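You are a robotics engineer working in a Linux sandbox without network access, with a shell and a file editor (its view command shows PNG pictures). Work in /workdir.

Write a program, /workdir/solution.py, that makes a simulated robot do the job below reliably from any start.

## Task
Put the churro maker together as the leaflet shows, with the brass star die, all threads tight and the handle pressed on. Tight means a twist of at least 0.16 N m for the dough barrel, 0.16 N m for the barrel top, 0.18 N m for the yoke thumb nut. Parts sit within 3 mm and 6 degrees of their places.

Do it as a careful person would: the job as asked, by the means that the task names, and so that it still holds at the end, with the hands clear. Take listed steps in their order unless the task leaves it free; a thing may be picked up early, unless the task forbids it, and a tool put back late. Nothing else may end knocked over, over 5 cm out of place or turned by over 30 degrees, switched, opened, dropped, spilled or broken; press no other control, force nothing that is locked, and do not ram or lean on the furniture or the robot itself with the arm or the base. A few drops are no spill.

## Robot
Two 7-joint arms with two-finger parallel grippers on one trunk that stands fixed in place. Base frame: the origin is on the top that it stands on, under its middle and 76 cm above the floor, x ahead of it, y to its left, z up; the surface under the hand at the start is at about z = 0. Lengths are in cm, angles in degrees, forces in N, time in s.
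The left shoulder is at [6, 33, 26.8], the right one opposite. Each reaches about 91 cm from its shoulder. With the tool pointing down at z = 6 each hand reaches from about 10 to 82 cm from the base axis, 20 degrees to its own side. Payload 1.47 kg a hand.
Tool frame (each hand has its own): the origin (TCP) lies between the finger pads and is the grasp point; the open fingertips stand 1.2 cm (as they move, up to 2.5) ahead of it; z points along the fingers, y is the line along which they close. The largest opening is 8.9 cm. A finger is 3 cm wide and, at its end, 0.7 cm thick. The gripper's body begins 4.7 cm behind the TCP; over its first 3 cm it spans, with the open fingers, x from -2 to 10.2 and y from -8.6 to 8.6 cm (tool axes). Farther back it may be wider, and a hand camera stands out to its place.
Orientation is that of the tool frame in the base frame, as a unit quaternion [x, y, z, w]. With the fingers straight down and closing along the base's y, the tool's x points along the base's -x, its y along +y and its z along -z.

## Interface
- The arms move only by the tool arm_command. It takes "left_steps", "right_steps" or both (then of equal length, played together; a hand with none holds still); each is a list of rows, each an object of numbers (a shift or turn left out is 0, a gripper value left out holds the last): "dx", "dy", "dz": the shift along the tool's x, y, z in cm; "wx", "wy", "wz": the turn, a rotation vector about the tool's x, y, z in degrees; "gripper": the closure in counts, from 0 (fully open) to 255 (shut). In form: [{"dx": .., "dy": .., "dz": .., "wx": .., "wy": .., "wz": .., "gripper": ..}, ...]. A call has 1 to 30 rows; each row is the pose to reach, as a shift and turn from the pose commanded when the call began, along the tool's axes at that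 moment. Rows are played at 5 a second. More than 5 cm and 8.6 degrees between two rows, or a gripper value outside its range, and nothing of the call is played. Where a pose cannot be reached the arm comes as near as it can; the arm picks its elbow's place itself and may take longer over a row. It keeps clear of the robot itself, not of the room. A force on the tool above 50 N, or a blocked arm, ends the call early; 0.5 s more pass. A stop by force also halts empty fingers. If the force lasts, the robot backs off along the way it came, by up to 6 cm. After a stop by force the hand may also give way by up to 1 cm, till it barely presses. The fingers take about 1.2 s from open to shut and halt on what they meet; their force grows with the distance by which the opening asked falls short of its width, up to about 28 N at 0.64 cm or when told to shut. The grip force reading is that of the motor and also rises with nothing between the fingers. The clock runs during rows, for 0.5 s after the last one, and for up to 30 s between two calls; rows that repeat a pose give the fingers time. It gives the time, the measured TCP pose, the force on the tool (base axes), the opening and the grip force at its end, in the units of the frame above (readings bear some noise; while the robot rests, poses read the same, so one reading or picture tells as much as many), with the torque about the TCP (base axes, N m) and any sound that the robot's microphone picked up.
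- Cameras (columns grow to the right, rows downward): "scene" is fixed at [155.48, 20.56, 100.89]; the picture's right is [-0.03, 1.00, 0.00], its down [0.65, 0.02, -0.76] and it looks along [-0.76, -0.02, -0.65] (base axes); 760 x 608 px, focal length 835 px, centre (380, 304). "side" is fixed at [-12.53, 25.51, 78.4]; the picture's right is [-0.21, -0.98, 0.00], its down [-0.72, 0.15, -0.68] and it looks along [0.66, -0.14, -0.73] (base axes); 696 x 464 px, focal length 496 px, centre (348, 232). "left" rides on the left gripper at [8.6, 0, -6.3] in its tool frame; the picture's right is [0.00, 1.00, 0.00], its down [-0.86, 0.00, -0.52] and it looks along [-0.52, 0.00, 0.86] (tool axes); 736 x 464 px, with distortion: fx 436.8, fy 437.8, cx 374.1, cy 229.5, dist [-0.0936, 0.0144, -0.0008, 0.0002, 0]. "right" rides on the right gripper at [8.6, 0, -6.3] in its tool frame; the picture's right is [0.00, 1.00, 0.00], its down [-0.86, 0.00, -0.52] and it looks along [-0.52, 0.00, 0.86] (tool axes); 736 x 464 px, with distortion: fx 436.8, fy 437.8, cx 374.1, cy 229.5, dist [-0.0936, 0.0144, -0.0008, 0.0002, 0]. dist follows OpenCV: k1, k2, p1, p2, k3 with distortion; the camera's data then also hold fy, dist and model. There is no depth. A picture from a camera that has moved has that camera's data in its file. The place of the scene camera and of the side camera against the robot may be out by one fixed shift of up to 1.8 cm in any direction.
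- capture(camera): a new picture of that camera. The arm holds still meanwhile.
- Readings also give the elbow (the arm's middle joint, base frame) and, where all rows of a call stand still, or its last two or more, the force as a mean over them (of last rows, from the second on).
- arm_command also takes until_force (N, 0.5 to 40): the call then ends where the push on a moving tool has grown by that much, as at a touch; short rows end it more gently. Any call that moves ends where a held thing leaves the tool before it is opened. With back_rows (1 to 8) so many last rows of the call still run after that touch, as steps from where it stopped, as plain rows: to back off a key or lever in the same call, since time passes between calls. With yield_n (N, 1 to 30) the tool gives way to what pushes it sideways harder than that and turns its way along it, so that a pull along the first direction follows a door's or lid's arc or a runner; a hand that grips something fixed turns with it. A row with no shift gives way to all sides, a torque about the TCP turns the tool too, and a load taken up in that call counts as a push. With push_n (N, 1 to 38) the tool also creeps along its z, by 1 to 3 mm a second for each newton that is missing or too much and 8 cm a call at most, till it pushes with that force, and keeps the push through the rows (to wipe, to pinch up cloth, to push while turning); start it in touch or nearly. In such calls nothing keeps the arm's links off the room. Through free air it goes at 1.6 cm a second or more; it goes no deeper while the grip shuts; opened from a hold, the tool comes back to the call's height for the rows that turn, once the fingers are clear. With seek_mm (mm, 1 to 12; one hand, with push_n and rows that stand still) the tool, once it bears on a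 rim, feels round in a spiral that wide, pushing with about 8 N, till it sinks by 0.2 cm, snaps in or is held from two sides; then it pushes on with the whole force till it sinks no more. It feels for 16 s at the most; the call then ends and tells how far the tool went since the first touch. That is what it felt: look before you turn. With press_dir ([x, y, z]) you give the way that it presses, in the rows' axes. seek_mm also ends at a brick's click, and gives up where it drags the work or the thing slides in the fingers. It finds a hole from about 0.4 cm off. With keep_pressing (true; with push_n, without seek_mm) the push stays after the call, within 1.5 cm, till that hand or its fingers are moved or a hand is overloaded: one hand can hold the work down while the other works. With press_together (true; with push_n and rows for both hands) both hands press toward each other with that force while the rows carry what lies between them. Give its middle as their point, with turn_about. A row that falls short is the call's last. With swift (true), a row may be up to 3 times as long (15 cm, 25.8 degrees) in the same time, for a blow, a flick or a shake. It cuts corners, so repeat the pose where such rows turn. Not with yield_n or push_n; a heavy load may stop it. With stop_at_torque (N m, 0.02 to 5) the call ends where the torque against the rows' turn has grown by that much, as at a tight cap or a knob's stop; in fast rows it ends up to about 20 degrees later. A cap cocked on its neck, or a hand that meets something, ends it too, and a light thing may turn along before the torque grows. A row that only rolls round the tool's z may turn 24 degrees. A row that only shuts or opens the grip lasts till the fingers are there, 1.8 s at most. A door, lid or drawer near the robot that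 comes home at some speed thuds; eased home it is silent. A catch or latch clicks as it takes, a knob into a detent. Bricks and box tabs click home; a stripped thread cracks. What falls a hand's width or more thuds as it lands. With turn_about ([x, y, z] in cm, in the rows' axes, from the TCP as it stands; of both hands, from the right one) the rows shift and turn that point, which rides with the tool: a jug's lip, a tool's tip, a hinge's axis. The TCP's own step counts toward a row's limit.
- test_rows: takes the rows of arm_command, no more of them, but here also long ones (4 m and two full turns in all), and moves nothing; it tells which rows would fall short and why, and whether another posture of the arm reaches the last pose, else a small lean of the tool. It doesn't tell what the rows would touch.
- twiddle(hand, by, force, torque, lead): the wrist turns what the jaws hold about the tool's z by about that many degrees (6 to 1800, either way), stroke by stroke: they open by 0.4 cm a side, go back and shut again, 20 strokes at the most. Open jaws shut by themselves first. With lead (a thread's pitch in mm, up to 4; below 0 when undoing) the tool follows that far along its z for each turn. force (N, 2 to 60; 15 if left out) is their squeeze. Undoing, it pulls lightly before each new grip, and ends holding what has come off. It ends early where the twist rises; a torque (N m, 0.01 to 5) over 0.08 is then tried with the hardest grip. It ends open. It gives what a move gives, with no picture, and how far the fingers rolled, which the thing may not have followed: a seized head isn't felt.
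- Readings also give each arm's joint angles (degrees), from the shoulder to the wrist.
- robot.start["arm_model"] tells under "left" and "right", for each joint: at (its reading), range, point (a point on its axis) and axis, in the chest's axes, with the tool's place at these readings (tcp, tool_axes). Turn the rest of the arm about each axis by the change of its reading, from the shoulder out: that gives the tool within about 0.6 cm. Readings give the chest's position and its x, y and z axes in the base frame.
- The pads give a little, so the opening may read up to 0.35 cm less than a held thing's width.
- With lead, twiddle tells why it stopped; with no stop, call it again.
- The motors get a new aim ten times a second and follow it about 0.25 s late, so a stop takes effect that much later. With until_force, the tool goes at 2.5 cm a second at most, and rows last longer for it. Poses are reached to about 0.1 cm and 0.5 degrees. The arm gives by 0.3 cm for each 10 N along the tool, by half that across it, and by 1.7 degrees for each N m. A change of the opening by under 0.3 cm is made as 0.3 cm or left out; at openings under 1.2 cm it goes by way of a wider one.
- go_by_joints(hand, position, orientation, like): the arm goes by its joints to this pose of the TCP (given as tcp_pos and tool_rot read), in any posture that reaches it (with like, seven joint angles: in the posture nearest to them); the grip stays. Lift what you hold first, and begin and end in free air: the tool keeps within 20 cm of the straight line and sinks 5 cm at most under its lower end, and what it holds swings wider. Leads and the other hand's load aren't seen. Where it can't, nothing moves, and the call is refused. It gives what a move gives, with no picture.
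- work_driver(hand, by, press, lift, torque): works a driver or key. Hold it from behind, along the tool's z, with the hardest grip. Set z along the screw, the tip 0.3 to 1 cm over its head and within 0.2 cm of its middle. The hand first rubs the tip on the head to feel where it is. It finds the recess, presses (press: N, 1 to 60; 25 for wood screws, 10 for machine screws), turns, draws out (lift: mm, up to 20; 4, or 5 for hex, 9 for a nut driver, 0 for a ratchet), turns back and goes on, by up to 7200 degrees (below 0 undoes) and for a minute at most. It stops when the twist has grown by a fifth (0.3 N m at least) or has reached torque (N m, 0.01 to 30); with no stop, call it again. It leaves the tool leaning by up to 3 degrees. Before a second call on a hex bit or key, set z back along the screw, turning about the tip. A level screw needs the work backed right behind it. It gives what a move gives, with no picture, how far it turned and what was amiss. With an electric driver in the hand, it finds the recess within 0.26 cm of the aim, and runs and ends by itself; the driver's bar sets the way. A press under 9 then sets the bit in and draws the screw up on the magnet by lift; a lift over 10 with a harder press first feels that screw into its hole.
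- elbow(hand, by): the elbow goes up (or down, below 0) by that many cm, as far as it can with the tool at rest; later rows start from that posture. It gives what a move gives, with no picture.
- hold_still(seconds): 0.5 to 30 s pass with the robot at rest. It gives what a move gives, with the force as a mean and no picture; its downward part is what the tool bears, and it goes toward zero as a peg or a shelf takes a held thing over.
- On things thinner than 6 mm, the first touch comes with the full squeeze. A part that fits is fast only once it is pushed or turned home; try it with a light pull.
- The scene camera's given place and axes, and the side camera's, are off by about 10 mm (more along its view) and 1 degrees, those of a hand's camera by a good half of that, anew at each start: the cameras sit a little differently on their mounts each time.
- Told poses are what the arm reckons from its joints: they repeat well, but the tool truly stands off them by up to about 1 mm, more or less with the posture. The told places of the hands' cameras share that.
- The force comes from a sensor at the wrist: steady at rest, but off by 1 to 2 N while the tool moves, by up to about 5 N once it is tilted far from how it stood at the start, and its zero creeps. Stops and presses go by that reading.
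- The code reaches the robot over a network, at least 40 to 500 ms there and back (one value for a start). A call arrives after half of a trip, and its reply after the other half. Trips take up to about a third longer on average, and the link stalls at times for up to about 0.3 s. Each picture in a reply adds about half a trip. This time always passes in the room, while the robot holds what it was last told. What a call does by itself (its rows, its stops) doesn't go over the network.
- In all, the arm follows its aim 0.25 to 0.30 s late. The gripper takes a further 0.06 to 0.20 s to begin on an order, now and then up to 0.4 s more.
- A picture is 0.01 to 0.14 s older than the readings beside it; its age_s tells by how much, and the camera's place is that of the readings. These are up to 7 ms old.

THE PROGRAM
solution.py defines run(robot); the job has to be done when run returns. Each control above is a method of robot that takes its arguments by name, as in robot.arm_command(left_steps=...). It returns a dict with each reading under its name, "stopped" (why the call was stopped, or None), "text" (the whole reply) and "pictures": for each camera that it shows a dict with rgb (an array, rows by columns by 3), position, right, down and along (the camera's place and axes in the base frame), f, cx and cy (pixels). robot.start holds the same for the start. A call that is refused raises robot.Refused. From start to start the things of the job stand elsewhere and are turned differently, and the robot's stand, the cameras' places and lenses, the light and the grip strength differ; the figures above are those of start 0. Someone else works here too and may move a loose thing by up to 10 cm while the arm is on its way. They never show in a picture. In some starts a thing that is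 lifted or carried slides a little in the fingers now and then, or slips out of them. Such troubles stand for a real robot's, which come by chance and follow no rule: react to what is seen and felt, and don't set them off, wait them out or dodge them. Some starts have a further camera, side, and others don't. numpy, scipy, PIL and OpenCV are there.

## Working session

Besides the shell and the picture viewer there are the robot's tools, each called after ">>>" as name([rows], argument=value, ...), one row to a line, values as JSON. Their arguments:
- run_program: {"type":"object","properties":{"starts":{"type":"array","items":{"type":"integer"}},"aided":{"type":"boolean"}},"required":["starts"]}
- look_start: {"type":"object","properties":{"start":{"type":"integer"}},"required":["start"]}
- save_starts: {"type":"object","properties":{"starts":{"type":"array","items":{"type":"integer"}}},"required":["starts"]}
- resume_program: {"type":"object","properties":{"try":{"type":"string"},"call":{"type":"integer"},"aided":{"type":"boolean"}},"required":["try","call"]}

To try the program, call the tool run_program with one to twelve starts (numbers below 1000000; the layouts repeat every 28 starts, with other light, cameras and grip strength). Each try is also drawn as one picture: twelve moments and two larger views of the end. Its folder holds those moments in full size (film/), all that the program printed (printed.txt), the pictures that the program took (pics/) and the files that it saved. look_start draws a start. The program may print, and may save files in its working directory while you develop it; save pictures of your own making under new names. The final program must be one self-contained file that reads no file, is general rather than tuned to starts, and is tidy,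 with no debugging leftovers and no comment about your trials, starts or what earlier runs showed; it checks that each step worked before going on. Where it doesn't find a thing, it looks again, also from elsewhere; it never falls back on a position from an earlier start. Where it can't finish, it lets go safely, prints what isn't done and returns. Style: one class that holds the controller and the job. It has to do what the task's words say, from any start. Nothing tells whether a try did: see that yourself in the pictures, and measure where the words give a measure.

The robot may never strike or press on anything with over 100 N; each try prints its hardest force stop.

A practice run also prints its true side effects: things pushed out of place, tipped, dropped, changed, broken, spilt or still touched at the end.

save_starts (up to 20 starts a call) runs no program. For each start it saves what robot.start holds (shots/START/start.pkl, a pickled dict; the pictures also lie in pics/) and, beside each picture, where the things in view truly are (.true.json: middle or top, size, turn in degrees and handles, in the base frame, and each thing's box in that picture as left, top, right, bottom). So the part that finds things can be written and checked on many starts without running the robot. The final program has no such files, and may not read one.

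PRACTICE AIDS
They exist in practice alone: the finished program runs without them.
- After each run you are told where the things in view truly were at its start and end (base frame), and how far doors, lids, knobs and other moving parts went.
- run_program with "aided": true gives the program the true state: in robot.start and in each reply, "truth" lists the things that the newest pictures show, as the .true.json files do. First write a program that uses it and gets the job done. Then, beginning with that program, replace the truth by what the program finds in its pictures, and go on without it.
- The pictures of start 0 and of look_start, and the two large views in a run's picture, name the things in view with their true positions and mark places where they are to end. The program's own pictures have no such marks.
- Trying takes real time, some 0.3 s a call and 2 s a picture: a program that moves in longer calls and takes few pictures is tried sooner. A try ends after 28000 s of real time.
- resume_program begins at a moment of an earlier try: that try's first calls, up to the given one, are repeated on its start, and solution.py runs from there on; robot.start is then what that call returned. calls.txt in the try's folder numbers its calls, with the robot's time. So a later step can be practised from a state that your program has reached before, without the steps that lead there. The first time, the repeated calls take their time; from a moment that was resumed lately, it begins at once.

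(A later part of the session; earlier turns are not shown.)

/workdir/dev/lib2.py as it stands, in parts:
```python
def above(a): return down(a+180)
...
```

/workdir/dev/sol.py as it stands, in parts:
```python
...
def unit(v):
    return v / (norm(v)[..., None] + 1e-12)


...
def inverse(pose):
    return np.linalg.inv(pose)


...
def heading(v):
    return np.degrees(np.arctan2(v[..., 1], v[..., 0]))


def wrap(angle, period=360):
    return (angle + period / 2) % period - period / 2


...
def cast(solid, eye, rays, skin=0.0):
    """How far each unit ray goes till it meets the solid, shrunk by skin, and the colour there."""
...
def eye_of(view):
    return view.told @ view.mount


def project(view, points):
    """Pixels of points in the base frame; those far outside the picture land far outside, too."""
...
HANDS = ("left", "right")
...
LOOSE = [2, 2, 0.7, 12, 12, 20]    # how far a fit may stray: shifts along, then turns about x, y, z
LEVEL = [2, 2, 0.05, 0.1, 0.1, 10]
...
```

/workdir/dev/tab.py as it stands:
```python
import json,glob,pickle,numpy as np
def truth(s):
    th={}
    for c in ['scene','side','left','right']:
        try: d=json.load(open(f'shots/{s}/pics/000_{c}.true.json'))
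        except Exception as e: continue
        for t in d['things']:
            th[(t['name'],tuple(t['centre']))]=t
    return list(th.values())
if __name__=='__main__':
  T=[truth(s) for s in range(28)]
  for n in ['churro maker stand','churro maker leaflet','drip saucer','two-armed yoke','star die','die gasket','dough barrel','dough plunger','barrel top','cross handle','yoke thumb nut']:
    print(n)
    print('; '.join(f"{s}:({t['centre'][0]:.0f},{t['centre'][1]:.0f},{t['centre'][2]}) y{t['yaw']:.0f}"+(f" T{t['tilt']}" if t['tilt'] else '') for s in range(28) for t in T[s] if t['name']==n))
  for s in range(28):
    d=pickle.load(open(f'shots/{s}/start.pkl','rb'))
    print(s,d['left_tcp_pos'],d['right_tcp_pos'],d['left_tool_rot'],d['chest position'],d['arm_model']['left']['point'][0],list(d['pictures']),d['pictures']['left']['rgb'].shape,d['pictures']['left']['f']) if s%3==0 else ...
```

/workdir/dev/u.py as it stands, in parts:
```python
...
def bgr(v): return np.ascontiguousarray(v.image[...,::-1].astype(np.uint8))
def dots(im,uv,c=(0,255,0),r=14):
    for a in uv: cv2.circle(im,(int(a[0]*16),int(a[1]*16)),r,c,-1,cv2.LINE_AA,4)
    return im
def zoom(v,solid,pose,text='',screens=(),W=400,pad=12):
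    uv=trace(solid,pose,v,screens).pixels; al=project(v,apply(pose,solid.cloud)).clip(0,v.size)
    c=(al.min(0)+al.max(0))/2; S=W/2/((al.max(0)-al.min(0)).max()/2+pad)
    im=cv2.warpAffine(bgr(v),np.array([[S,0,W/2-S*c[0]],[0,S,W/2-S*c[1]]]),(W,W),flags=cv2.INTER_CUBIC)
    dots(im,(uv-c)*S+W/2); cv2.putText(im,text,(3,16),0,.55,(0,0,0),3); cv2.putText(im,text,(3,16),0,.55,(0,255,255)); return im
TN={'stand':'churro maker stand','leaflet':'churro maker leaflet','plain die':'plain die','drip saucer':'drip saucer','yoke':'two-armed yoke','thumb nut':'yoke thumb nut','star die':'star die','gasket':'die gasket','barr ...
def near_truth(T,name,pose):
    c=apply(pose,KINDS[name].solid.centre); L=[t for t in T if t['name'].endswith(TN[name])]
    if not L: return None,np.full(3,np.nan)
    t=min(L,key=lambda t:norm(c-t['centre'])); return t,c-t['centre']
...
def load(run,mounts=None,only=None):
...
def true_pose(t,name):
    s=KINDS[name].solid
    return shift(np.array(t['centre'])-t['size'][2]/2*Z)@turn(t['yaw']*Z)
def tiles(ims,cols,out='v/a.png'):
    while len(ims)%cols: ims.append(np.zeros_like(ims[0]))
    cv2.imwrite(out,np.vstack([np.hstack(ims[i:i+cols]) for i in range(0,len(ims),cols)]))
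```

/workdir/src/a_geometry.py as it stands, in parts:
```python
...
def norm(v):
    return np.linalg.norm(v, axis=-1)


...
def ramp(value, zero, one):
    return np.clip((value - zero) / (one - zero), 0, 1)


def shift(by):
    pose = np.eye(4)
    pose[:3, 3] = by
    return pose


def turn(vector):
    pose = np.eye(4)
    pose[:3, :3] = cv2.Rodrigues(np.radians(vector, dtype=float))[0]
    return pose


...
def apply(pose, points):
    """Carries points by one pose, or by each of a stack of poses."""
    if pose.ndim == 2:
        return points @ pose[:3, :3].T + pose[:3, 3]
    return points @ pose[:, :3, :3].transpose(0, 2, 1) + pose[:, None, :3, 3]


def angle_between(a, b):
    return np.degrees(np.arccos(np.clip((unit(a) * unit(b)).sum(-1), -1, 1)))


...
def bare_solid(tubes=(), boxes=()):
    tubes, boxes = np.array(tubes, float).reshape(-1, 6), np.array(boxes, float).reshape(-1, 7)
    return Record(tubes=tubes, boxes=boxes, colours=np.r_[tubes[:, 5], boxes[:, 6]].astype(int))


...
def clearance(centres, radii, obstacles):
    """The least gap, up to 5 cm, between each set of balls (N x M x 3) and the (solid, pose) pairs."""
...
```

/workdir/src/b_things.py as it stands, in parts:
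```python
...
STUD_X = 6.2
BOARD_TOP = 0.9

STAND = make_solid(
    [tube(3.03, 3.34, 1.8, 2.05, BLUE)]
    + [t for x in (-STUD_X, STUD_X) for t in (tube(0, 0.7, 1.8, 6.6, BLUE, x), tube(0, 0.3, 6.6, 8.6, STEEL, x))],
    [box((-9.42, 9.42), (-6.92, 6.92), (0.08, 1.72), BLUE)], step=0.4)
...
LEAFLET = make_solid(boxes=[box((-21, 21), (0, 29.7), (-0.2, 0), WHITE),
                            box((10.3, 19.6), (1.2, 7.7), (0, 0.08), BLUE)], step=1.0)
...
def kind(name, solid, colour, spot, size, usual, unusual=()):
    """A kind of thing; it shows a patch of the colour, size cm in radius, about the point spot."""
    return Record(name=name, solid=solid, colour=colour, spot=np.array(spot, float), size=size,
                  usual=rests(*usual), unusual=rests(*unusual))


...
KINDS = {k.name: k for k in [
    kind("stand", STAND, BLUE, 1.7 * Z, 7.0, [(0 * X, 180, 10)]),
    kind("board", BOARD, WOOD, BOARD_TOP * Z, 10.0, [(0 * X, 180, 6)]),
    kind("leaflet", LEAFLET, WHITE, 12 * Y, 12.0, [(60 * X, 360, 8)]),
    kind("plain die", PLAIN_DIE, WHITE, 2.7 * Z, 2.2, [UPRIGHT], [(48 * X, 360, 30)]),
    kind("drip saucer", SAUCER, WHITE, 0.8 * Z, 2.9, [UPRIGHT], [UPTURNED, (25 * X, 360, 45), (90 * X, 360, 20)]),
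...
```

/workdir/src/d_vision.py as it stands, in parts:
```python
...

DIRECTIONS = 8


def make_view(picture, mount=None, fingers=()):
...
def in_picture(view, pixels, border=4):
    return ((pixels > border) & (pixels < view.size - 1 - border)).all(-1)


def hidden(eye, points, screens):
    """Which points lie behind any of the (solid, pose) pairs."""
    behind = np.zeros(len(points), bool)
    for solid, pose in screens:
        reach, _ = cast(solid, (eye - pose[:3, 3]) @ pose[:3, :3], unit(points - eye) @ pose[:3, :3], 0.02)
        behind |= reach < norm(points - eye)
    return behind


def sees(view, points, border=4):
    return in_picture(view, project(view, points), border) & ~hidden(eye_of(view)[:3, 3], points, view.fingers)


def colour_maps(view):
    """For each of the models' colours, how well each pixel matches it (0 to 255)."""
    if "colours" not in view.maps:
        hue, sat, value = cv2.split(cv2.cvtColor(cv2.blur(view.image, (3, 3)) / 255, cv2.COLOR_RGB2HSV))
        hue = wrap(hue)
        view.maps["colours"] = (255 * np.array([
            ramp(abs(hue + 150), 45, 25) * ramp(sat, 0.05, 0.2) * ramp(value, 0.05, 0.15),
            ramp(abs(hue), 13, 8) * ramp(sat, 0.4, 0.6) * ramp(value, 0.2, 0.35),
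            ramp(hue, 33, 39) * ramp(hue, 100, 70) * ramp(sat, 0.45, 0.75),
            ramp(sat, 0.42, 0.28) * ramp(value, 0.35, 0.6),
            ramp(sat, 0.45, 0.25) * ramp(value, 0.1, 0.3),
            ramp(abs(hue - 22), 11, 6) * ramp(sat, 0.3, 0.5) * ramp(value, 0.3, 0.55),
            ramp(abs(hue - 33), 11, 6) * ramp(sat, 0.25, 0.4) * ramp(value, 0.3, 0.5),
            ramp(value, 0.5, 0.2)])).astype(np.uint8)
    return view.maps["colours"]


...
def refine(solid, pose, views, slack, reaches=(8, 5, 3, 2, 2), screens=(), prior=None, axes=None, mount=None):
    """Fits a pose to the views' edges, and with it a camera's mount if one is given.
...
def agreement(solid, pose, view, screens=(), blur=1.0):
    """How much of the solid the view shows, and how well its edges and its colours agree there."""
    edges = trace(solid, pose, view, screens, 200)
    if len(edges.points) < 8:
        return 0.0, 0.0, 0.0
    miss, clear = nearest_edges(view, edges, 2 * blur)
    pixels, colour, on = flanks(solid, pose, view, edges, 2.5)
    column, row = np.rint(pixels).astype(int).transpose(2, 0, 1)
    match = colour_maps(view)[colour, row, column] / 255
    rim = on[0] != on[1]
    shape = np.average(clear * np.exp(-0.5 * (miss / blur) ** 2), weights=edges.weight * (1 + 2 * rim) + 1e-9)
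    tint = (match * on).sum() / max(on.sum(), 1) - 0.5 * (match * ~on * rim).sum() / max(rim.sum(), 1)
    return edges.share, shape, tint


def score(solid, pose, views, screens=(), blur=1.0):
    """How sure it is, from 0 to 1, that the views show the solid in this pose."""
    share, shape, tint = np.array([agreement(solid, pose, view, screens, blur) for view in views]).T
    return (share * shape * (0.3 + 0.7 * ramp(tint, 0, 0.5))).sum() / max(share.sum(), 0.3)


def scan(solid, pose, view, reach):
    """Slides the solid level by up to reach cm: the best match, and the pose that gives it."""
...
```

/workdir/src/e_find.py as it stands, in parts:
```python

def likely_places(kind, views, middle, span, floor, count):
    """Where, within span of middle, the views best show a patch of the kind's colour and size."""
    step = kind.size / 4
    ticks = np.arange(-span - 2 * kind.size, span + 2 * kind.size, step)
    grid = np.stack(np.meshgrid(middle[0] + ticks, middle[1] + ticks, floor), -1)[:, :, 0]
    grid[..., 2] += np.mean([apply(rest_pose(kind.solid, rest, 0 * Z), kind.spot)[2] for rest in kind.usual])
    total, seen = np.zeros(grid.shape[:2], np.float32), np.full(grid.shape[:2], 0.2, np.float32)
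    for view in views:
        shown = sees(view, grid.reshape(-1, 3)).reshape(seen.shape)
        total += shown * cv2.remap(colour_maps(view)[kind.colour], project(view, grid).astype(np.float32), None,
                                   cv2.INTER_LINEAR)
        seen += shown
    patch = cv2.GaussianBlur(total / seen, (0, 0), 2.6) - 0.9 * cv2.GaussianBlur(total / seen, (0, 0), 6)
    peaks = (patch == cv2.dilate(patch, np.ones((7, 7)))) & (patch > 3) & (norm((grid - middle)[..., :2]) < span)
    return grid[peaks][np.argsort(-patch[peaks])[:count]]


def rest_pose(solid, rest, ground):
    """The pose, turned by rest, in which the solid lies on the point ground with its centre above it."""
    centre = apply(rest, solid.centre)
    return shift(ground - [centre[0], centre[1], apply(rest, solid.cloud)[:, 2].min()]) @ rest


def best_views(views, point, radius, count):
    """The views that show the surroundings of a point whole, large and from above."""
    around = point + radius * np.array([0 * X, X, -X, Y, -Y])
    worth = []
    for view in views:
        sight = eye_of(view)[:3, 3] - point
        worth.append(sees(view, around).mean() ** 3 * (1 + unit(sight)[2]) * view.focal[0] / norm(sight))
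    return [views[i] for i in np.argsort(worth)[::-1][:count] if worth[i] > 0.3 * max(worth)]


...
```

View /workdir/v/a.png

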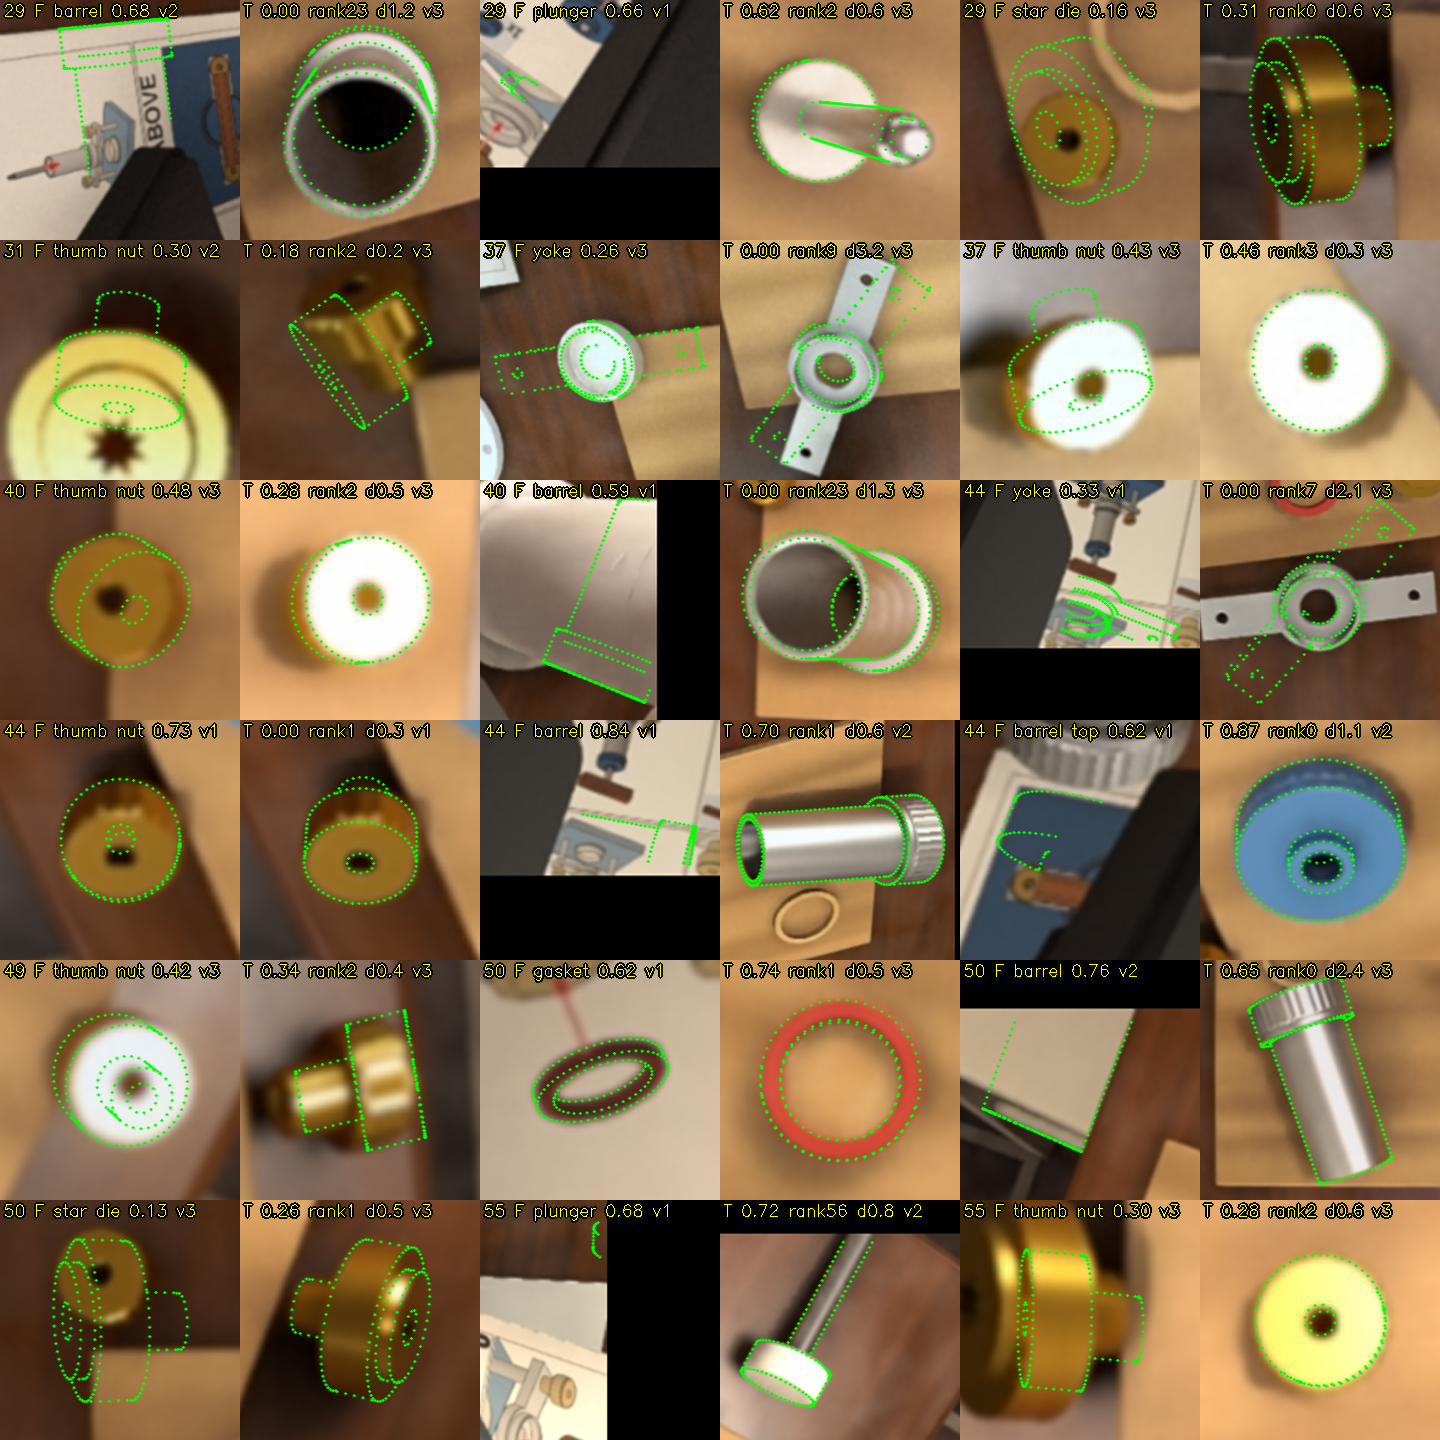

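```bash
cd /workdir && cat > dev/t.py <<'E'
from u import *
C=pickle.load(open('dev/cal.pkl','rb')); H={}
for s in C:
    V,T,M=load(f'009_start{s}',C[s][0]); V=[v for v in V if v.hand in HANDS]
    things=[(n,KINDS[n].solid,true_pose(t,n)) for n in KINDS for t in T if t['name'].endswith(TN[n]) and t['tilt']==0 and n!='leaflet']
    for v in V:
        u,w=np.meshgrid(np.arange(-.8,.8,.008),np.arange(-.5,.5,.008)); E=eye_of(v); rays=unit(np.c_[u.ravel(),w.ravel(),np.ones(u.size)])@E[:3,:3].T
        D=[cast(so,(E[:3,3]-p[:3,3])@p[:3,:3],rays@p[:3,:3],.1) for n,so,p in things+[('f',)+v.fingers[0]]]
        d=np.array([a[0] for a in D]); who=np.where(np.isfinite(d.min(0)),d.argmin(0),-1)
        px=project(v,E[:3,3]+rays).astype(int).clip(0,v.size-1); hsv=cv2.cvtColor(v.image/255,cv2.COLOR_RGB2HSV)[px[:,1],px[:,0]]
        for i,(n,_,_) in enumerate(things): H.setdefault(n,[]).append(hsv[who==i])
        H.setdefault('rest',[]).append(hsv[who==-1][::10])
ims=[]
for n in('thumb nut','star die','handle','board','rest','barrel','yoke','plain die','gasket','barrel top'):
    a=np.vstack(H[n]); h=wrap(a[:,0]+(180 if n=='barrel top' else 0))
    h1=np.histogram2d(a[:,1],h,[50,50],[[0,1],[-20,80]])[0]; h2=np.histogram2d(a[:,2],a[:,1],[50,50],[[0,1.001],[0,1]])[0]
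    im=np.vstack([cv2.applyColorMap((255*(x/x.max())**.35).astype(np.uint8)[::-1],cv2.COLORMAP_INFERNO) for x in(h1,h2)]); im=cv2.resize(im,None,fx=4,fy=4,interpolation=0)
    im[::40]=90; im[:,::40]=90; im[::200]=255; im[:,0]=255; cv2.putText(im,n,(3,14),0,.5,(255,255,255)); ims.append(im)
tiles(ims,5)
E
time python3 dev/t.py
```

```text
real	0m10.391s
user	0m10.192s
sys	0m0.192s
```

View /workdir/v/a.png

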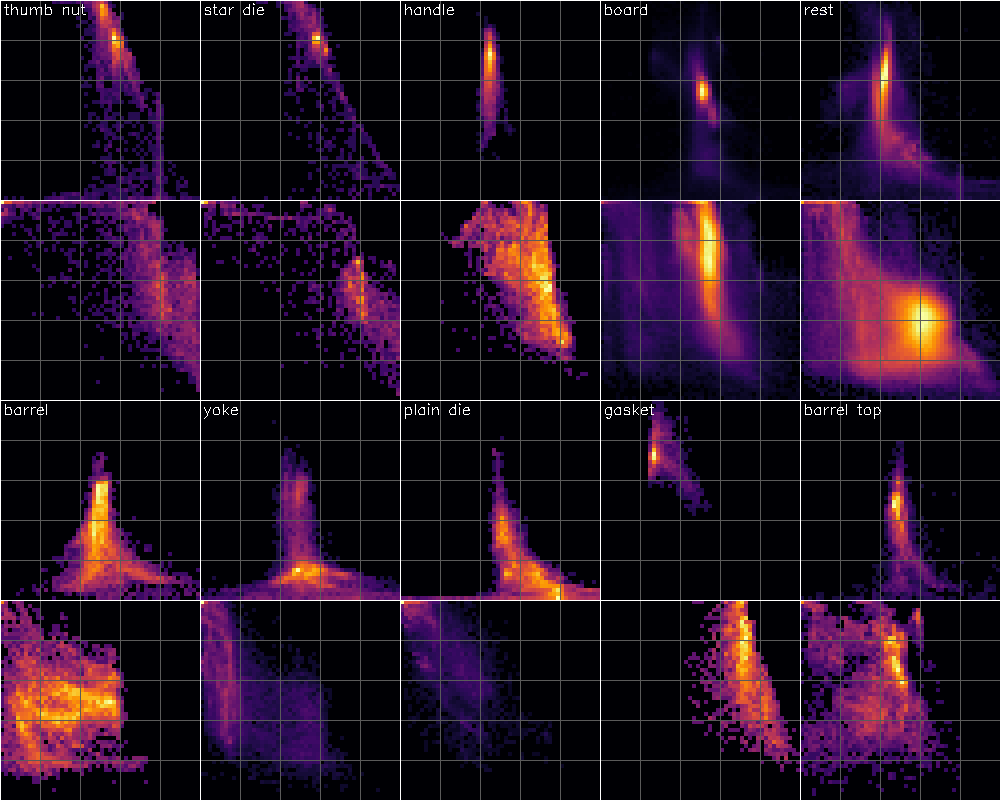

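```bash
cd /workdir && python3 - <<'E'
s=open('src/d_vision.py').read()
s=s.replace("ramp(hue, 33, 39) * ramp(hue, 100, 70) * ramp(sat, 0.45, 0.75),","ramp(hue + 45 * sat, 62, 70) * ramp(hue, 100, 70) * ramp(sat, 0.2, 0.35),")
s=s.replace("ramp(sat, 0.45, 0.25) * ramp(value, 0.1, 0.3),","ramp(sat, 0.52, 0.25) * ramp(value, 0.1, 0.3),")
s=s.replace("ramp(abs(hue - 22), 11, 6) * ramp(sat, 0.3, 0.5) * ramp(value, 0.3, 0.55),","ramp(abs(hue - 23), 8, 4) * ramp(sat + 0.45 * value, 0.8, 0.93),")
s=s.replace("ramp(abs(hue), 13, 8) * ramp(sat, 0.4, 0.6)","ramp(abs(hue), 15, 9) * ramp(sat, 0.4, 0.6)")
s=s.replace("ramp(abs(hue - 33), 11, 6) * ramp(sat, 0.25, 0.4)","ramp(abs(hue - 35), 11, 7) * ramp(sat, 0.25, 0.4)")
s=s.replace('''def sees(view, points, border=4):
    return in_picture(view, project(view, points), border) & ~hidden(eye_of(view)[:3, 3], points, view.fingers)''','''def sees(view, points, screens=()):
    shown = in_picture(view, project(view, points))
    shown[shown] = ~hidden(eye_of(view)[:3, 3], points[shown], view.fingers + list(screens))
    return shown''')
s=s.replace("""    return (share * shape * (0.3 + 0.7 * ramp(tint, 0, 0.5))).sum() / max(share.sum(), 0.3)""","""    evidence = share.sum() + doubt
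    return share @ shape / evidence * (0.3 + 0.7 * ramp(share @ tint / evidence, 0, 0.25))""")
s=s.replace("def score(solid, pose, views, screens=(), blur=1.0):","def score(solid, pose, views, screens=(), blur=1.0, doubt=0.5):")
open('src/d_vision.py','w').write(s)
s=open('src/e_find.py').read()
i=s.index('def best_views')
s=s[:i]+'''def best_views(views, point, radius, count, screens=()):
    """The views that show the surroundings of a point whole, large and from above."""
    around = point + radius * np.array([0 * X, X, -X, Y, -Y])
    worth = []
    for view in views:
        sight = eye_of(view)[:3, 3] - point
        shown = sees(view, around).mean() ** 2 * sees(view, around[:1], screens)[0]
        worth.append(shown * (1 + unit(sight)[2]) * view.focal[0] / norm(sight))
    return [views[i] for i in np.argsort(worth)[::-1][:count] if worth[i] > 0.3 * max(worth)]


def search(kind, views, middle, span, turns, slack, floor=BOARD_TOP, count=5, blur=1.0, screens=(), wanted=1):
    """Poses in which the views may show a thing of this kind, with their scores, the best first."""
    solid, found = kind.solid, []
    for place in likely_places(kind, views, middle, span, floor):
        taken = [(solid, pose) for sureness, pose in found if sureness > SURE]
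        if len(taken) >= wanted or len(found) >= count:
            break
        if clearance(place[None, None], 0.0, taken + list(screens))[0] < 0.15 * kind.size:
            continue
        chosen = best_views(views, place, solid.radius, 4, screens)
        guesses = []
        for view, rest in product(chosen[:2 if len(turns) < 30 else 1], turns):
            pose = rest_pose(solid, rest, floor * Z)
            pose = shift((place - apply(pose, kind.spot)) * [1, 1, 0]) @ pose
            guesses.append(scan(solid, pose, view, 1.2 + 0.45 * solid.radius) + (view,))
        guesses.sort(key=lambda guess: -guess[0])
        tilts = [round(guess[1][2, 2], 2) for guess in guesses]
        fits = []
        for i, (_, pose, view) in enumerate(guesses):
            if i < 3 or tilts[i] not in tilts[:i]:
                pose = refine(solid, pose, [view], slack, (5, 3))
                pose = refine(solid, pose, chosen, slack, (8, 5, 3))
                fits.append((score(solid, pose, chosen, blur=1.5 * blur), pose))
        if fits:
            pose = refine(solid, max(fits, key=lambda fit: fit[0])[1], chosen, slack, (3, 2, 2), screens)
            found.append((score(solid, pose, chosen, screens, blur), pose))
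    return sorted(found, key=lambda fit: -fit[0])
'''
s=s.replace("def likely_places(kind, views, middle, span, floor, count):","def likely_places(kind, views, middle, span, floor):").replace("[np.argsort(-patch[peaks])[:count]]","[np.argsort(-patch[peaks])]").replace("np.full(grid.shape[:2], 0.2, np.float32)","np.full(grid.shape[:2], 1.0, np.float32)")
open('src/e_find.py','w').write(s)
s=open('src/d_vision.py').read().replace("DIRECTIONS = 8\n","DIRECTIONS = 8\nSURE, LIKELY = 0.48, 0.33    # scores of a fit\n")
s=s.replace('''    for solid, pose in screens:
        reach, _ = cast(solid, (eye - pose[:3, 3]) @ pose[:3, :3], unit(points - eye) @ pose[:3, :3], 0.02)
        behind |= reach < norm(points - eye)
''','''    rays, lengths = unit(points - eye), norm(points - eye)
    for solid, pose in screens:
        offset = apply(pose, solid.centre) - eye
        near = ~behind & ((rays @ offset) ** 2 > offset @ offset - solid.radius ** 2)
        if near.any():
            reach, _ = cast(solid, (eye - pose[:3, 3]) @ pose[:3, :3], rays[near] @ pose[:3, :3], 0.02)
            behind[near] = reach < lengths[near]
''')
open('src/d_vision.py','w').write(s)
s=open('src/a_geometry.py').read()
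s=s.replace("return Record(tubes=tubes, boxes=boxes, colours=np.r_[tubes[:, 5], boxes[:, 6]].astype(int))","return Record(tubes=tubes, boxes=boxes, colours=np.r_[tubes[:, 5], boxes[:, 6]].astype(int),\n                  centre=np.zeros(3), radius=np.inf)")
open('src/a_geometry.py','w').write(s)
E
cat > dev/t.py <<'E'
from u import *
C=pickle.load(open('dev/cal.pkl','rb'))
names=['gasket','barrel top','drip saucer','star die','plain die','handle','thumb nut','plunger','yoke','barrel']; print('  ',*[f'{n[:13]:13}' for n in names]); tt={n:0 for n in names}
for s in C:
    V,T,M=load(f'009_start{s}',C[s][0]); V=[v for v in V if v.hand=='left'][:-3]; row=[]
    t=[t for t in T if t['name']==TN['leaflet']][0]; scr=[(STAND,C[s][1]),(LEAFLET,shift(t['centre'])@turn(t['yaw']*Z)@shift([0,-8.5,-13])@turn(60*X))]
    for n in names:
        k=KINDS[n]; t0=time.time(); w=1+(n=='thumb nut'); r=search(k,V,C[s][1][:3,3],55,k.usual,LOOSE,.5,20,screens=scr,wanted=w); tt[n]+=time.time()-t0
        good={};bad=[0]
        for a,p in r:
            t,e=near_truth(T,n,p)
            if norm(e)<1 and abs(angle_between(p[:3,2],Z)-t['tilt'])<20: good.setdefault(id(t),(a,norm(e)))
            else: bad.append(a)
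        g=min(good.values()) if len(good)==w else(0,9.9); scr+=[(k.solid,p) for a,p in r[:w]]
        row.append(f'{100*g[0]:2.0f}/{100*max(bad):2.0f} e{10*g[1]:2.0f} n{len(r):<2}')
    print(s,*row)
print({k:round(v/10,1) for k,v in tt.items()})
E
time python3 dev/t.py
```

```text
   gasket        barrel top    drip saucer   star die      plain die     handle        thumb nut     plunger       yoke          barrel       
29 42/ 6 e 6 n2  67/12 e 3 n2  62/ 0 e 3 n1  44/16 e 1 n3  58/25 e 2 n2  47/27 e 3 n20 50/ 0 e 2 n2  54/12 e 2 n2  52/ 9 e 3 n2  60/37 e 2 n11
31 57/ 0 e 4 n1  72/ 0 e 2 n1  70/ 0 e 2 n1  59/ 0 e 2 n1  69/29 e 1 n2  61/ 0 e 2 n1  42/20 e 3 n10 49/12 e 2 n2  61/ 0 e 1 n1  54/27 e 1 n8 
32 51/ 0 e 6 n1  61/ 0 e 2 n1  47/16 e 3 n20 50/ 0 e 0 n1  54/25 e 3 n2  45/20 e 4 n20 43/14 e 4 n13 43/38 e 1 n20 57/10 e 2 n2  47/40 e 2 n20
37 51/ 0 e 7 n1  74/ 0 e 2 n1  62/ 0 e 2 n1  62/ 0 e 3 n1  63/23 e 2 n2  46/13 e 2 n20 62/ 0 e 2 n2  51/25 e 6 n5  61/16 e 1 n3  61/23 e 1 n2 
40 59/ 5 e 4 n2  75/ 0 e 2 n1  62/ 0 e 2 n1  64/ 0 e 3 n1  69/21 e 2 n2  46/26 e 4 n20 49/ 0 e 1 n2  37/35 e 1 n20 64/ 0 e 1 n1  59/36 e 2 n11
44 63/ 7 e 3 n2  72/ 0 e 1 n1  67/ 0 e 3 n1  61/ 0 e 2 n1  71/25 e 2 n2  45/35 e10 n20 41/ 7 e 6 n5  41/30 e 9 n20 61/21 e 2 n4  59/25 e 1 n2 
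45 54/ 7 e 8 n2  57/16 e 2 n2  59/ 0 e 3 n1  57/ 0 e 3 n1  60/20 e 2 n2  59/ 5 e 4 n2  37/12 e 5 n8  51/14 e 0 n2  57/18 e 3 n4  57/30 e 2 n4 
49 38/ 4 e 9 n2  57/ 0 e 4 n1  54/ 0 e 4 n1  48/ 0 e 4 n1  59/23 e 5 n2  46/18 e 2 n20 43/ 0 e 4 n2  44/38 e 2 n20 57/10 e 4 n3  57/26 e 3 n2 
50 54/ 6 e 5 n2  56/ 0 e 2 n1  59/ 0 e 3 n1  38/15 e 5 n4  55/21 e 3 n2  43/35 e 1 n20 58/ 0 e 2 n2  55/16 e 1 n2  53/13 e 1 n3  56/ 0 e 2 n1 
55 49/ 7 e 6 n2  65/ 0 e 3 n1  62/ 0 e 2 n1  56/ 0 e 0 n1  66/22 e 2 n2  58/ 0 e 3 n1  62/ 0 e 1 n2  59/19 e 5 n3  60/12 e 1 n4  52/23 e 2 n2 
{'gasket': 0.4, 'barrel top': 0.3, 'drip saucer': 0.2, 'star die': 0.3, 'plain die': 0.2, 'handle': 1.3, 'thumb nut': 0.9, 'plunger': 1.3, 'yoke': 0.4, 'barrel': 0.8}
real	1m1.173s
user	1m0.911s
sys	0m0.176s
```

```bash
cd /workdir && python3 - <<'E'
s=open('src/e_find.py').read()
s=s.replace('''                pose = refine(solid, pose, [view], slack, (5, 3))
''','''                pose = refine(solid, pose, [view], slack, (5, 3))
                sight = eye_of(view)[:3, 3] - apply(pose, solid.centre)
                lowest = apply(pose, solid.cloud)[:, 2].min()
                pose = max((shift(sight / sight[2] * (floor - lowest)) @ pose for floor in floors),
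                           key=lambda slid: score(solid, slid, chosen, blur=2.5))
''').replace("floor=BOARD_TOP, count","floors=FLOORS, count").replace("middle, span, floor):\n        taken","middle, span, floors[0]):\n        taken").replace("rest_pose(solid, rest, floor * Z)","rest_pose(solid, rest, floors[0] * Z)")
open('src/e_find.py','w').write(s)
s=open('src/b_things.py').read().replace("BOARD_TOP = 0.9\n","BOARD_TOP = 0.9\nFLOORS = (BOARD_TOP, 0.0, 1.6)    # parts lie on a board, on the table or on a board's pedestal\n")
open('src/b_things.py','w').write(s)
s=open('dev/t.py').read().replace("LOOSE,.5,20","LOOSE,FLOORS,20").replace("C=pickle","ims=[];C=pickle").replace("else: bad.append(a)","""else:
                bad.append(a)
                if len(bad)==2 and a>.3: ims.append(zoom(best_views(V,apply(p,k.solid.centre),k.solid.radius,1,scr)[0],k.solid,p,f'{s} F {n} {a:.2f}',W=240))""").replace("        row.append","        if g[0]<.48: p=[p for a,p in r if a==g[0]][0]; ims.append(zoom(best_views(V,apply(p,k.solid.centre),k.solid.radius,1)[0],k.solid,p,f'{s} T {n} {g[0]:.2f}',W=240))\n        row.append")+"tiles(ims,6)\n"
open('dev/t.py','w').write(s)
E
time python3 dev/t.py
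```

```text
   gasket        barrel top    drip saucer   star die      plain die     handle        thumb nut     plunger       yoke          barrel       Traceback (most recent call last):
  File "/workdir/dev/t.py", line 15, in <module>
    if len(bad)==2 and a>.3: ims.append(zoom(best_views(V,apply(p,k.solid.centre),k.solid.radius,1,scr)[0],k.solid,p,f'{s} F {n} {a:.2f}',W=240))
                                             ~~~~~~~~~~~~~~~~~~~~~~~~~~~~~~~~~~~~~~~~~~~~~~~~~~~~~~~~~~^^^
IndexError: list index out of range

real	0m8.019s
user	0m7.865s
sys	0m0.152s
```

View /workdir/v/a.png

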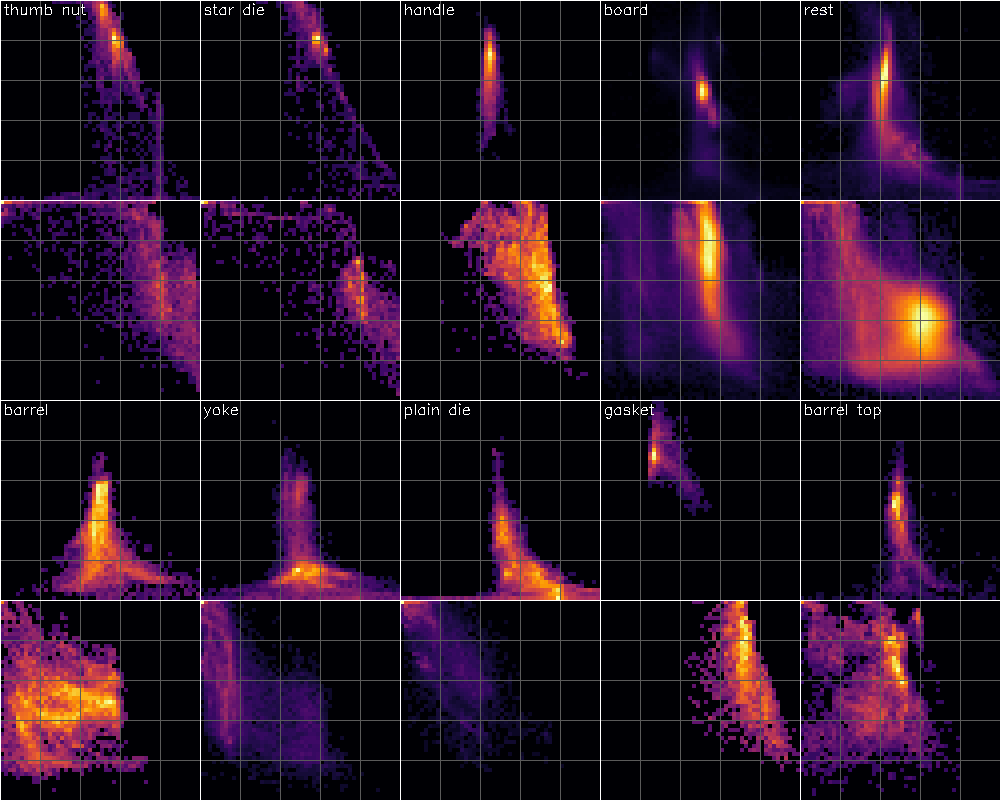

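```bash
cd /workdir && sed -i 's/k.solid.radius,1,scr)/k.solid.radius,1)/' dev/t.py && time python3 dev/t.py
```

```text
   gasket        barrel top    drip saucer   star die      plain die     handle        thumb nut     plunger       yoke          barrel       Traceback (most recent call last):
  File "/workdir/dev/t.py", line 15, in <module>
    if len(bad)==2 and a>.3: ims.append(zoom(best_views(V,apply(p,k.solid.centre),k.solid.radius,1)[0],k.solid,p,f'{s} F {n} {a:.2f}',W=240))
                                             ~~~~~~~~~~~~~~~~~~~~~~~~~~~~~~~~~~~~~~~~~~~~~~~~~~~~~~^^^
IndexError: list index out of range

real	0m8.165s
user	0m7.997s
sys	0m0.148s
```

```bash
cd /workdir && python3 - <<'E'
s=open('src/e_find.py').read()
s=s.replace('''            pose = refine(solid, max(fits, key=lambda fit: fit[0])[1], chosen, slack, (3, 2, 2), screens)
''','''            pose = max(fits, key=lambda fit: fit[0])[1]
            chosen = best_views(views, apply(pose, solid.centre), solid.radius, 6, screens)
            pose = refine(solid, pose, chosen, slack, (5, 3, 2, 2), screens)
''')
open('src/e_find.py','w').write(s)
s=open('src/d_vision.py').read()
s=s.replace("for view in views]).T\n    evidence","for view in views]).reshape(-1, 3).T\n    evidence").replace("return edges.share, shape, tint","return edges.share ** 2, shape, tint")
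open('src/d_vision.py','w').write(s)
E
time python3 dev/t.py
```

```text
   gasket        barrel top    drip saucer   star die      plain die     handle        thumb nut     plunger       yoke          barrel       
29 61/ 6 e 1 n2  67/ 0 e 3 n2  61/ 0 e 3 n1  44/16 e 1 n3  59/22 e 2 n2  48/ 0 e 4 n1  50/ 0 e 3 n2  54/10 e 2 n2  57/11 e 3 n2  59/26 e 2 n11
31 69/ 0 e 1 n1  72/ 0 e 2 n1  69/ 0 e 2 n1  59/ 0 e 2 n1  68/28 e 1 n2  57/ 0 e 2 n1  48/ 0 e 2 n2  47/32 e 1 n20 60/18 e 1 n3  55/29 e 1 n8 
32 55/ 0 e 1 n1  60/ 0 e 2 n1  55/ 0 e 4 n1  50/ 0 e 0 n1  51/ 0 e 3 n2  45/20 e 6 n20 49/ 0 e 3 n2  46/37 e 1 n20 54/20 e 2 n3  46/35 e 2 n20
37 73/ 0 e 1 n1  74/ 0 e 2 n1  62/ 0 e 3 n1  62/ 0 e 3 n1  65/21 e 2 n2  61/ 0 e 2 n1  62/ 0 e 2 n2  45/38 e10 n20 61/22 e 1 n5  61/26 e 1 n2 
40 70/ 6 e 2 n2  75/ 0 e 2 n1  63/ 0 e 2 n1  64/ 0 e 3 n1  70/19 e 2 n2  45/27 e 4 n20 43/15 e 2 n6  36/32 e 4 n20 65/18 e 1 n3  60/32 e 1 n12
44 77/ 7 e 1 n2  70/ 0 e 1 n1  69/ 0 e 3 n1  61/ 0 e 2 n1  73/23 e 2 n2  54/ 0 e 1 n1  33/ 6 e 1 n4   0/45 e99 n20 63/26 e 1 n5  58/27 e 1 n2 
45 66/ 7 e 2 n2  57/12 e 2 n2  58/ 0 e 2 n1  56/ 0 e 3 n1  62/21 e 2 n2  57/ 4 e 4 n2  37/10 e 5 n10 52/10 e 0 n3  56/19 e 4 n4  56/23 e 2 n3 
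49 58/ 5 e 4 n2  56/ 0 e 4 n1  58/ 0 e 5 n1  50/ 0 e 5 n1  59/24 e 5 n2  45/22 e 3 n20 42/ 0 e 4 n2  45/41 e 2 n20 56/13 e 4 n3  58/16 e 3 n2 
50 60/ 7 e 1 n2  58/ 0 e 2 n1  59/ 0 e 3 n1  40/19 e 4 n4  54/20 e 2 n2  47/27 e 1 n20 54/ 0 e 2 n2  52/19 e 0 n2  54/16 e 1 n4  51/ 0 e 2 n1 
55 71/ 8 e 1 n2  65/ 0 e 3 n1  64/ 0 e 2 n1  56/ 0 e 1 n1  68/23 e 2 n2  62/ 0 e 3 n1  64/ 0 e 2 n2  49/13 e 5 n3  57/19 e 1 n5  52/27 e 2 n2 
{'gasket': 0.4, 'barrel top': 0.3, 'drip saucer': 0.2, 'star die': 0.3, 'plain die': 0.3, 'handle': 1.0, 'thumb nut': 0.8, 'plunger': 2.1, 'yoke': 0.7, 'barrel': 1.0}
real	1m13.097s
user	1m12.860s
sys	0m0.224s
```

View /workdir/v/a.png

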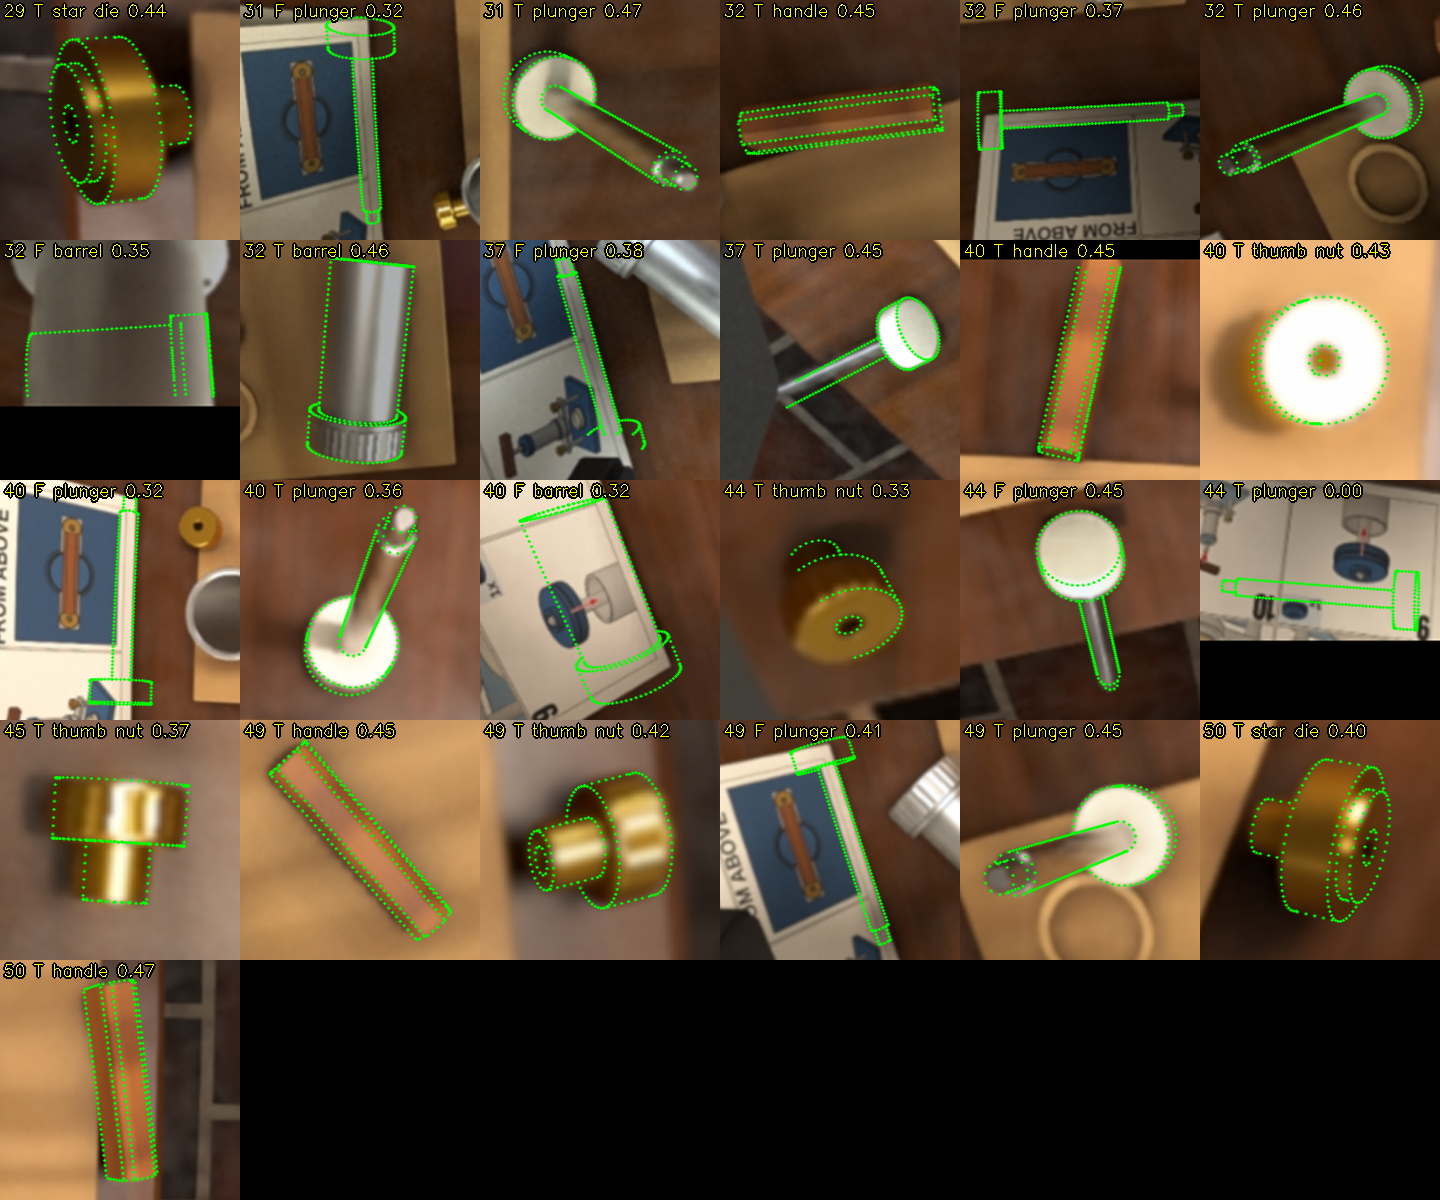

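```bash
cd /workdir
cat > dev/t.py <<'E'
from u import *
C=pickle.load(open('dev/cal.pkl','rb')); ims=[]
for s in C:
    V,T,M=load(f'009_start{s}',C[s][0]); S=V[0]; V=[v for v in V if v.hand=='left'][:-3]; mid=C[s][1][:3,3]
    k=KINDS['stand']; g=search(k,[S],np.array([45,15,0]),65,k.usual,LEVEL,[0.],4,1.5)[0][1]; S.told=shift(mid-g[:3,3])@S.told
    k=KINDS['leaflet']; t=[t for t in T if t['name']==TN['leaflet']][0]; P=shift(t['centre'])@turn(t['yaw']*Z)@shift([0,-8.5,-13])@turn(60*X)
    o=[]
    for W in([S],V):
        r=search(k,W,mid,75,k.usual,LEVEL,[0.3],8,1.5,[(STAND,C[s][1])])
        o+=[f'{a:.2f} {apply(inverse(P),apply(p,k.solid.centre))-k.solid.centre} {wrap(heading(p[:,0])-t["yaw"]):.0f} |' for a,p in r[:1]]
    k=KINDS['board']
    for W in([S],V[:3],V):
        r=search(k,W,mid,45,k.usual,LEVEL,[0.],6,1.5,[(STAND,C[s][1])],2)
        o+=[f'{a:.2f} {norm(near_truth(T,"board",p)[1][:2]):.1f}' for a,p in r[:3]]+['|']
    print(s,*o)
    ims.append(cv2.resize(dots(bgr(S),project(S,apply(P,LEAFLET.cloud)),r=20),(456,365)))
tiles(ims[1:],3)
E
time python3 dev/t.py
```

```text
29 0.58 [ 0.25 -0.19  0.57] -1 | 0.03 [ 2.54 -7.05 12.42] -180 | 0.50 0.4 0.37 0.4 | 0.53 0.2 0.53 0.2 | 0.67 0.2 0.64 0.1 |
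31 0.56 [-0.59 -0.7   1.39] 0 | 0.04 [-16.02 -23.31  40.56] 6 | 0.37 0.7 0.33 0.7 0.12 36.0 | 0.51 0.2 0.42 0.6 | 0.67 0.1 0.67 0.0 |
32 0.24 [ 0.44 -6.6  11.63] 177 | 0.31 [ 0.29 -0.36  0.83] -1 | 0.45 0.5 0.35 1.2 0.11 50.1 | 0.38 0.3 0.21 2.0 | 0.71 0.1 0.59 0.1 |
37 0.61 [-0.28 -0.52  1.11] -1 | 0.12 [ 1.44 -0.14  0.45] 1 | 0.46 0.4 0.43 0.4 | 0.52 0.1 0.39 0.6 | 0.65 0.1 0.61 0.1 |
40 0.42 [ 2.84 -2.2   4.  ] -1 | 0.06 [-22.83 -20.95  36.49] 2 | 0.47 0.5 0.46 0.4 0.37 1.1 | 0.50 0.1 0.33 1.2 0.03 37.5 | 0.74 0.1 0.66 0.0 |
44 0.23 [-0.77 -2.41  4.37] 11 | 0.06 [-31.2  -30.96  53.83] -180 | 0.33 0.7 0.21 2.0 0.15 47.1 | 0.57 0.0 0.33 1.2 | 0.74 0.2 0.57 0.0 |
45 0.43 [ 0.22 -0.52  1.12] 0 | 0.10 [-0.19 -0.99  1.92] 7 | 0.53 0.4 0.44 0.5 | 0.53 0.2 0.48 0.4 | 0.68 0.1 0.61 0.1 |
49 0.58 [-0.08 -0.33  0.81] -1 | 0.07 [ 6.45 -6.92 12.17] -178 | 0.51 0.6 0.36 0.3 | 0.44 0.2 0.26 2.8 | 0.60 0.3 0.59 0.2 |
50 0.32 [-0.57  0.11  0.  ] -4 | 0.33 [-0.12 -0.46  1.1 ] 0 | 0.58 0.2 0.52 0.2 | 0.49 0.2 0.45 0.2 0.45 0.2 | 0.68 0.1 0.67 0.0 |
55 0.47 [-0.65  0.19 -0.07] 2 | 0.06 [ 0.74 -7.57 13.3 ] 178 | 0.59 0.3 0.53 0.4 | 0.49 0.1 0.46 0.1 | 0.71 0.0 0.69 0.1 |
real	0m17.469s
user	0m17.015s
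sys	0m0.327s
```

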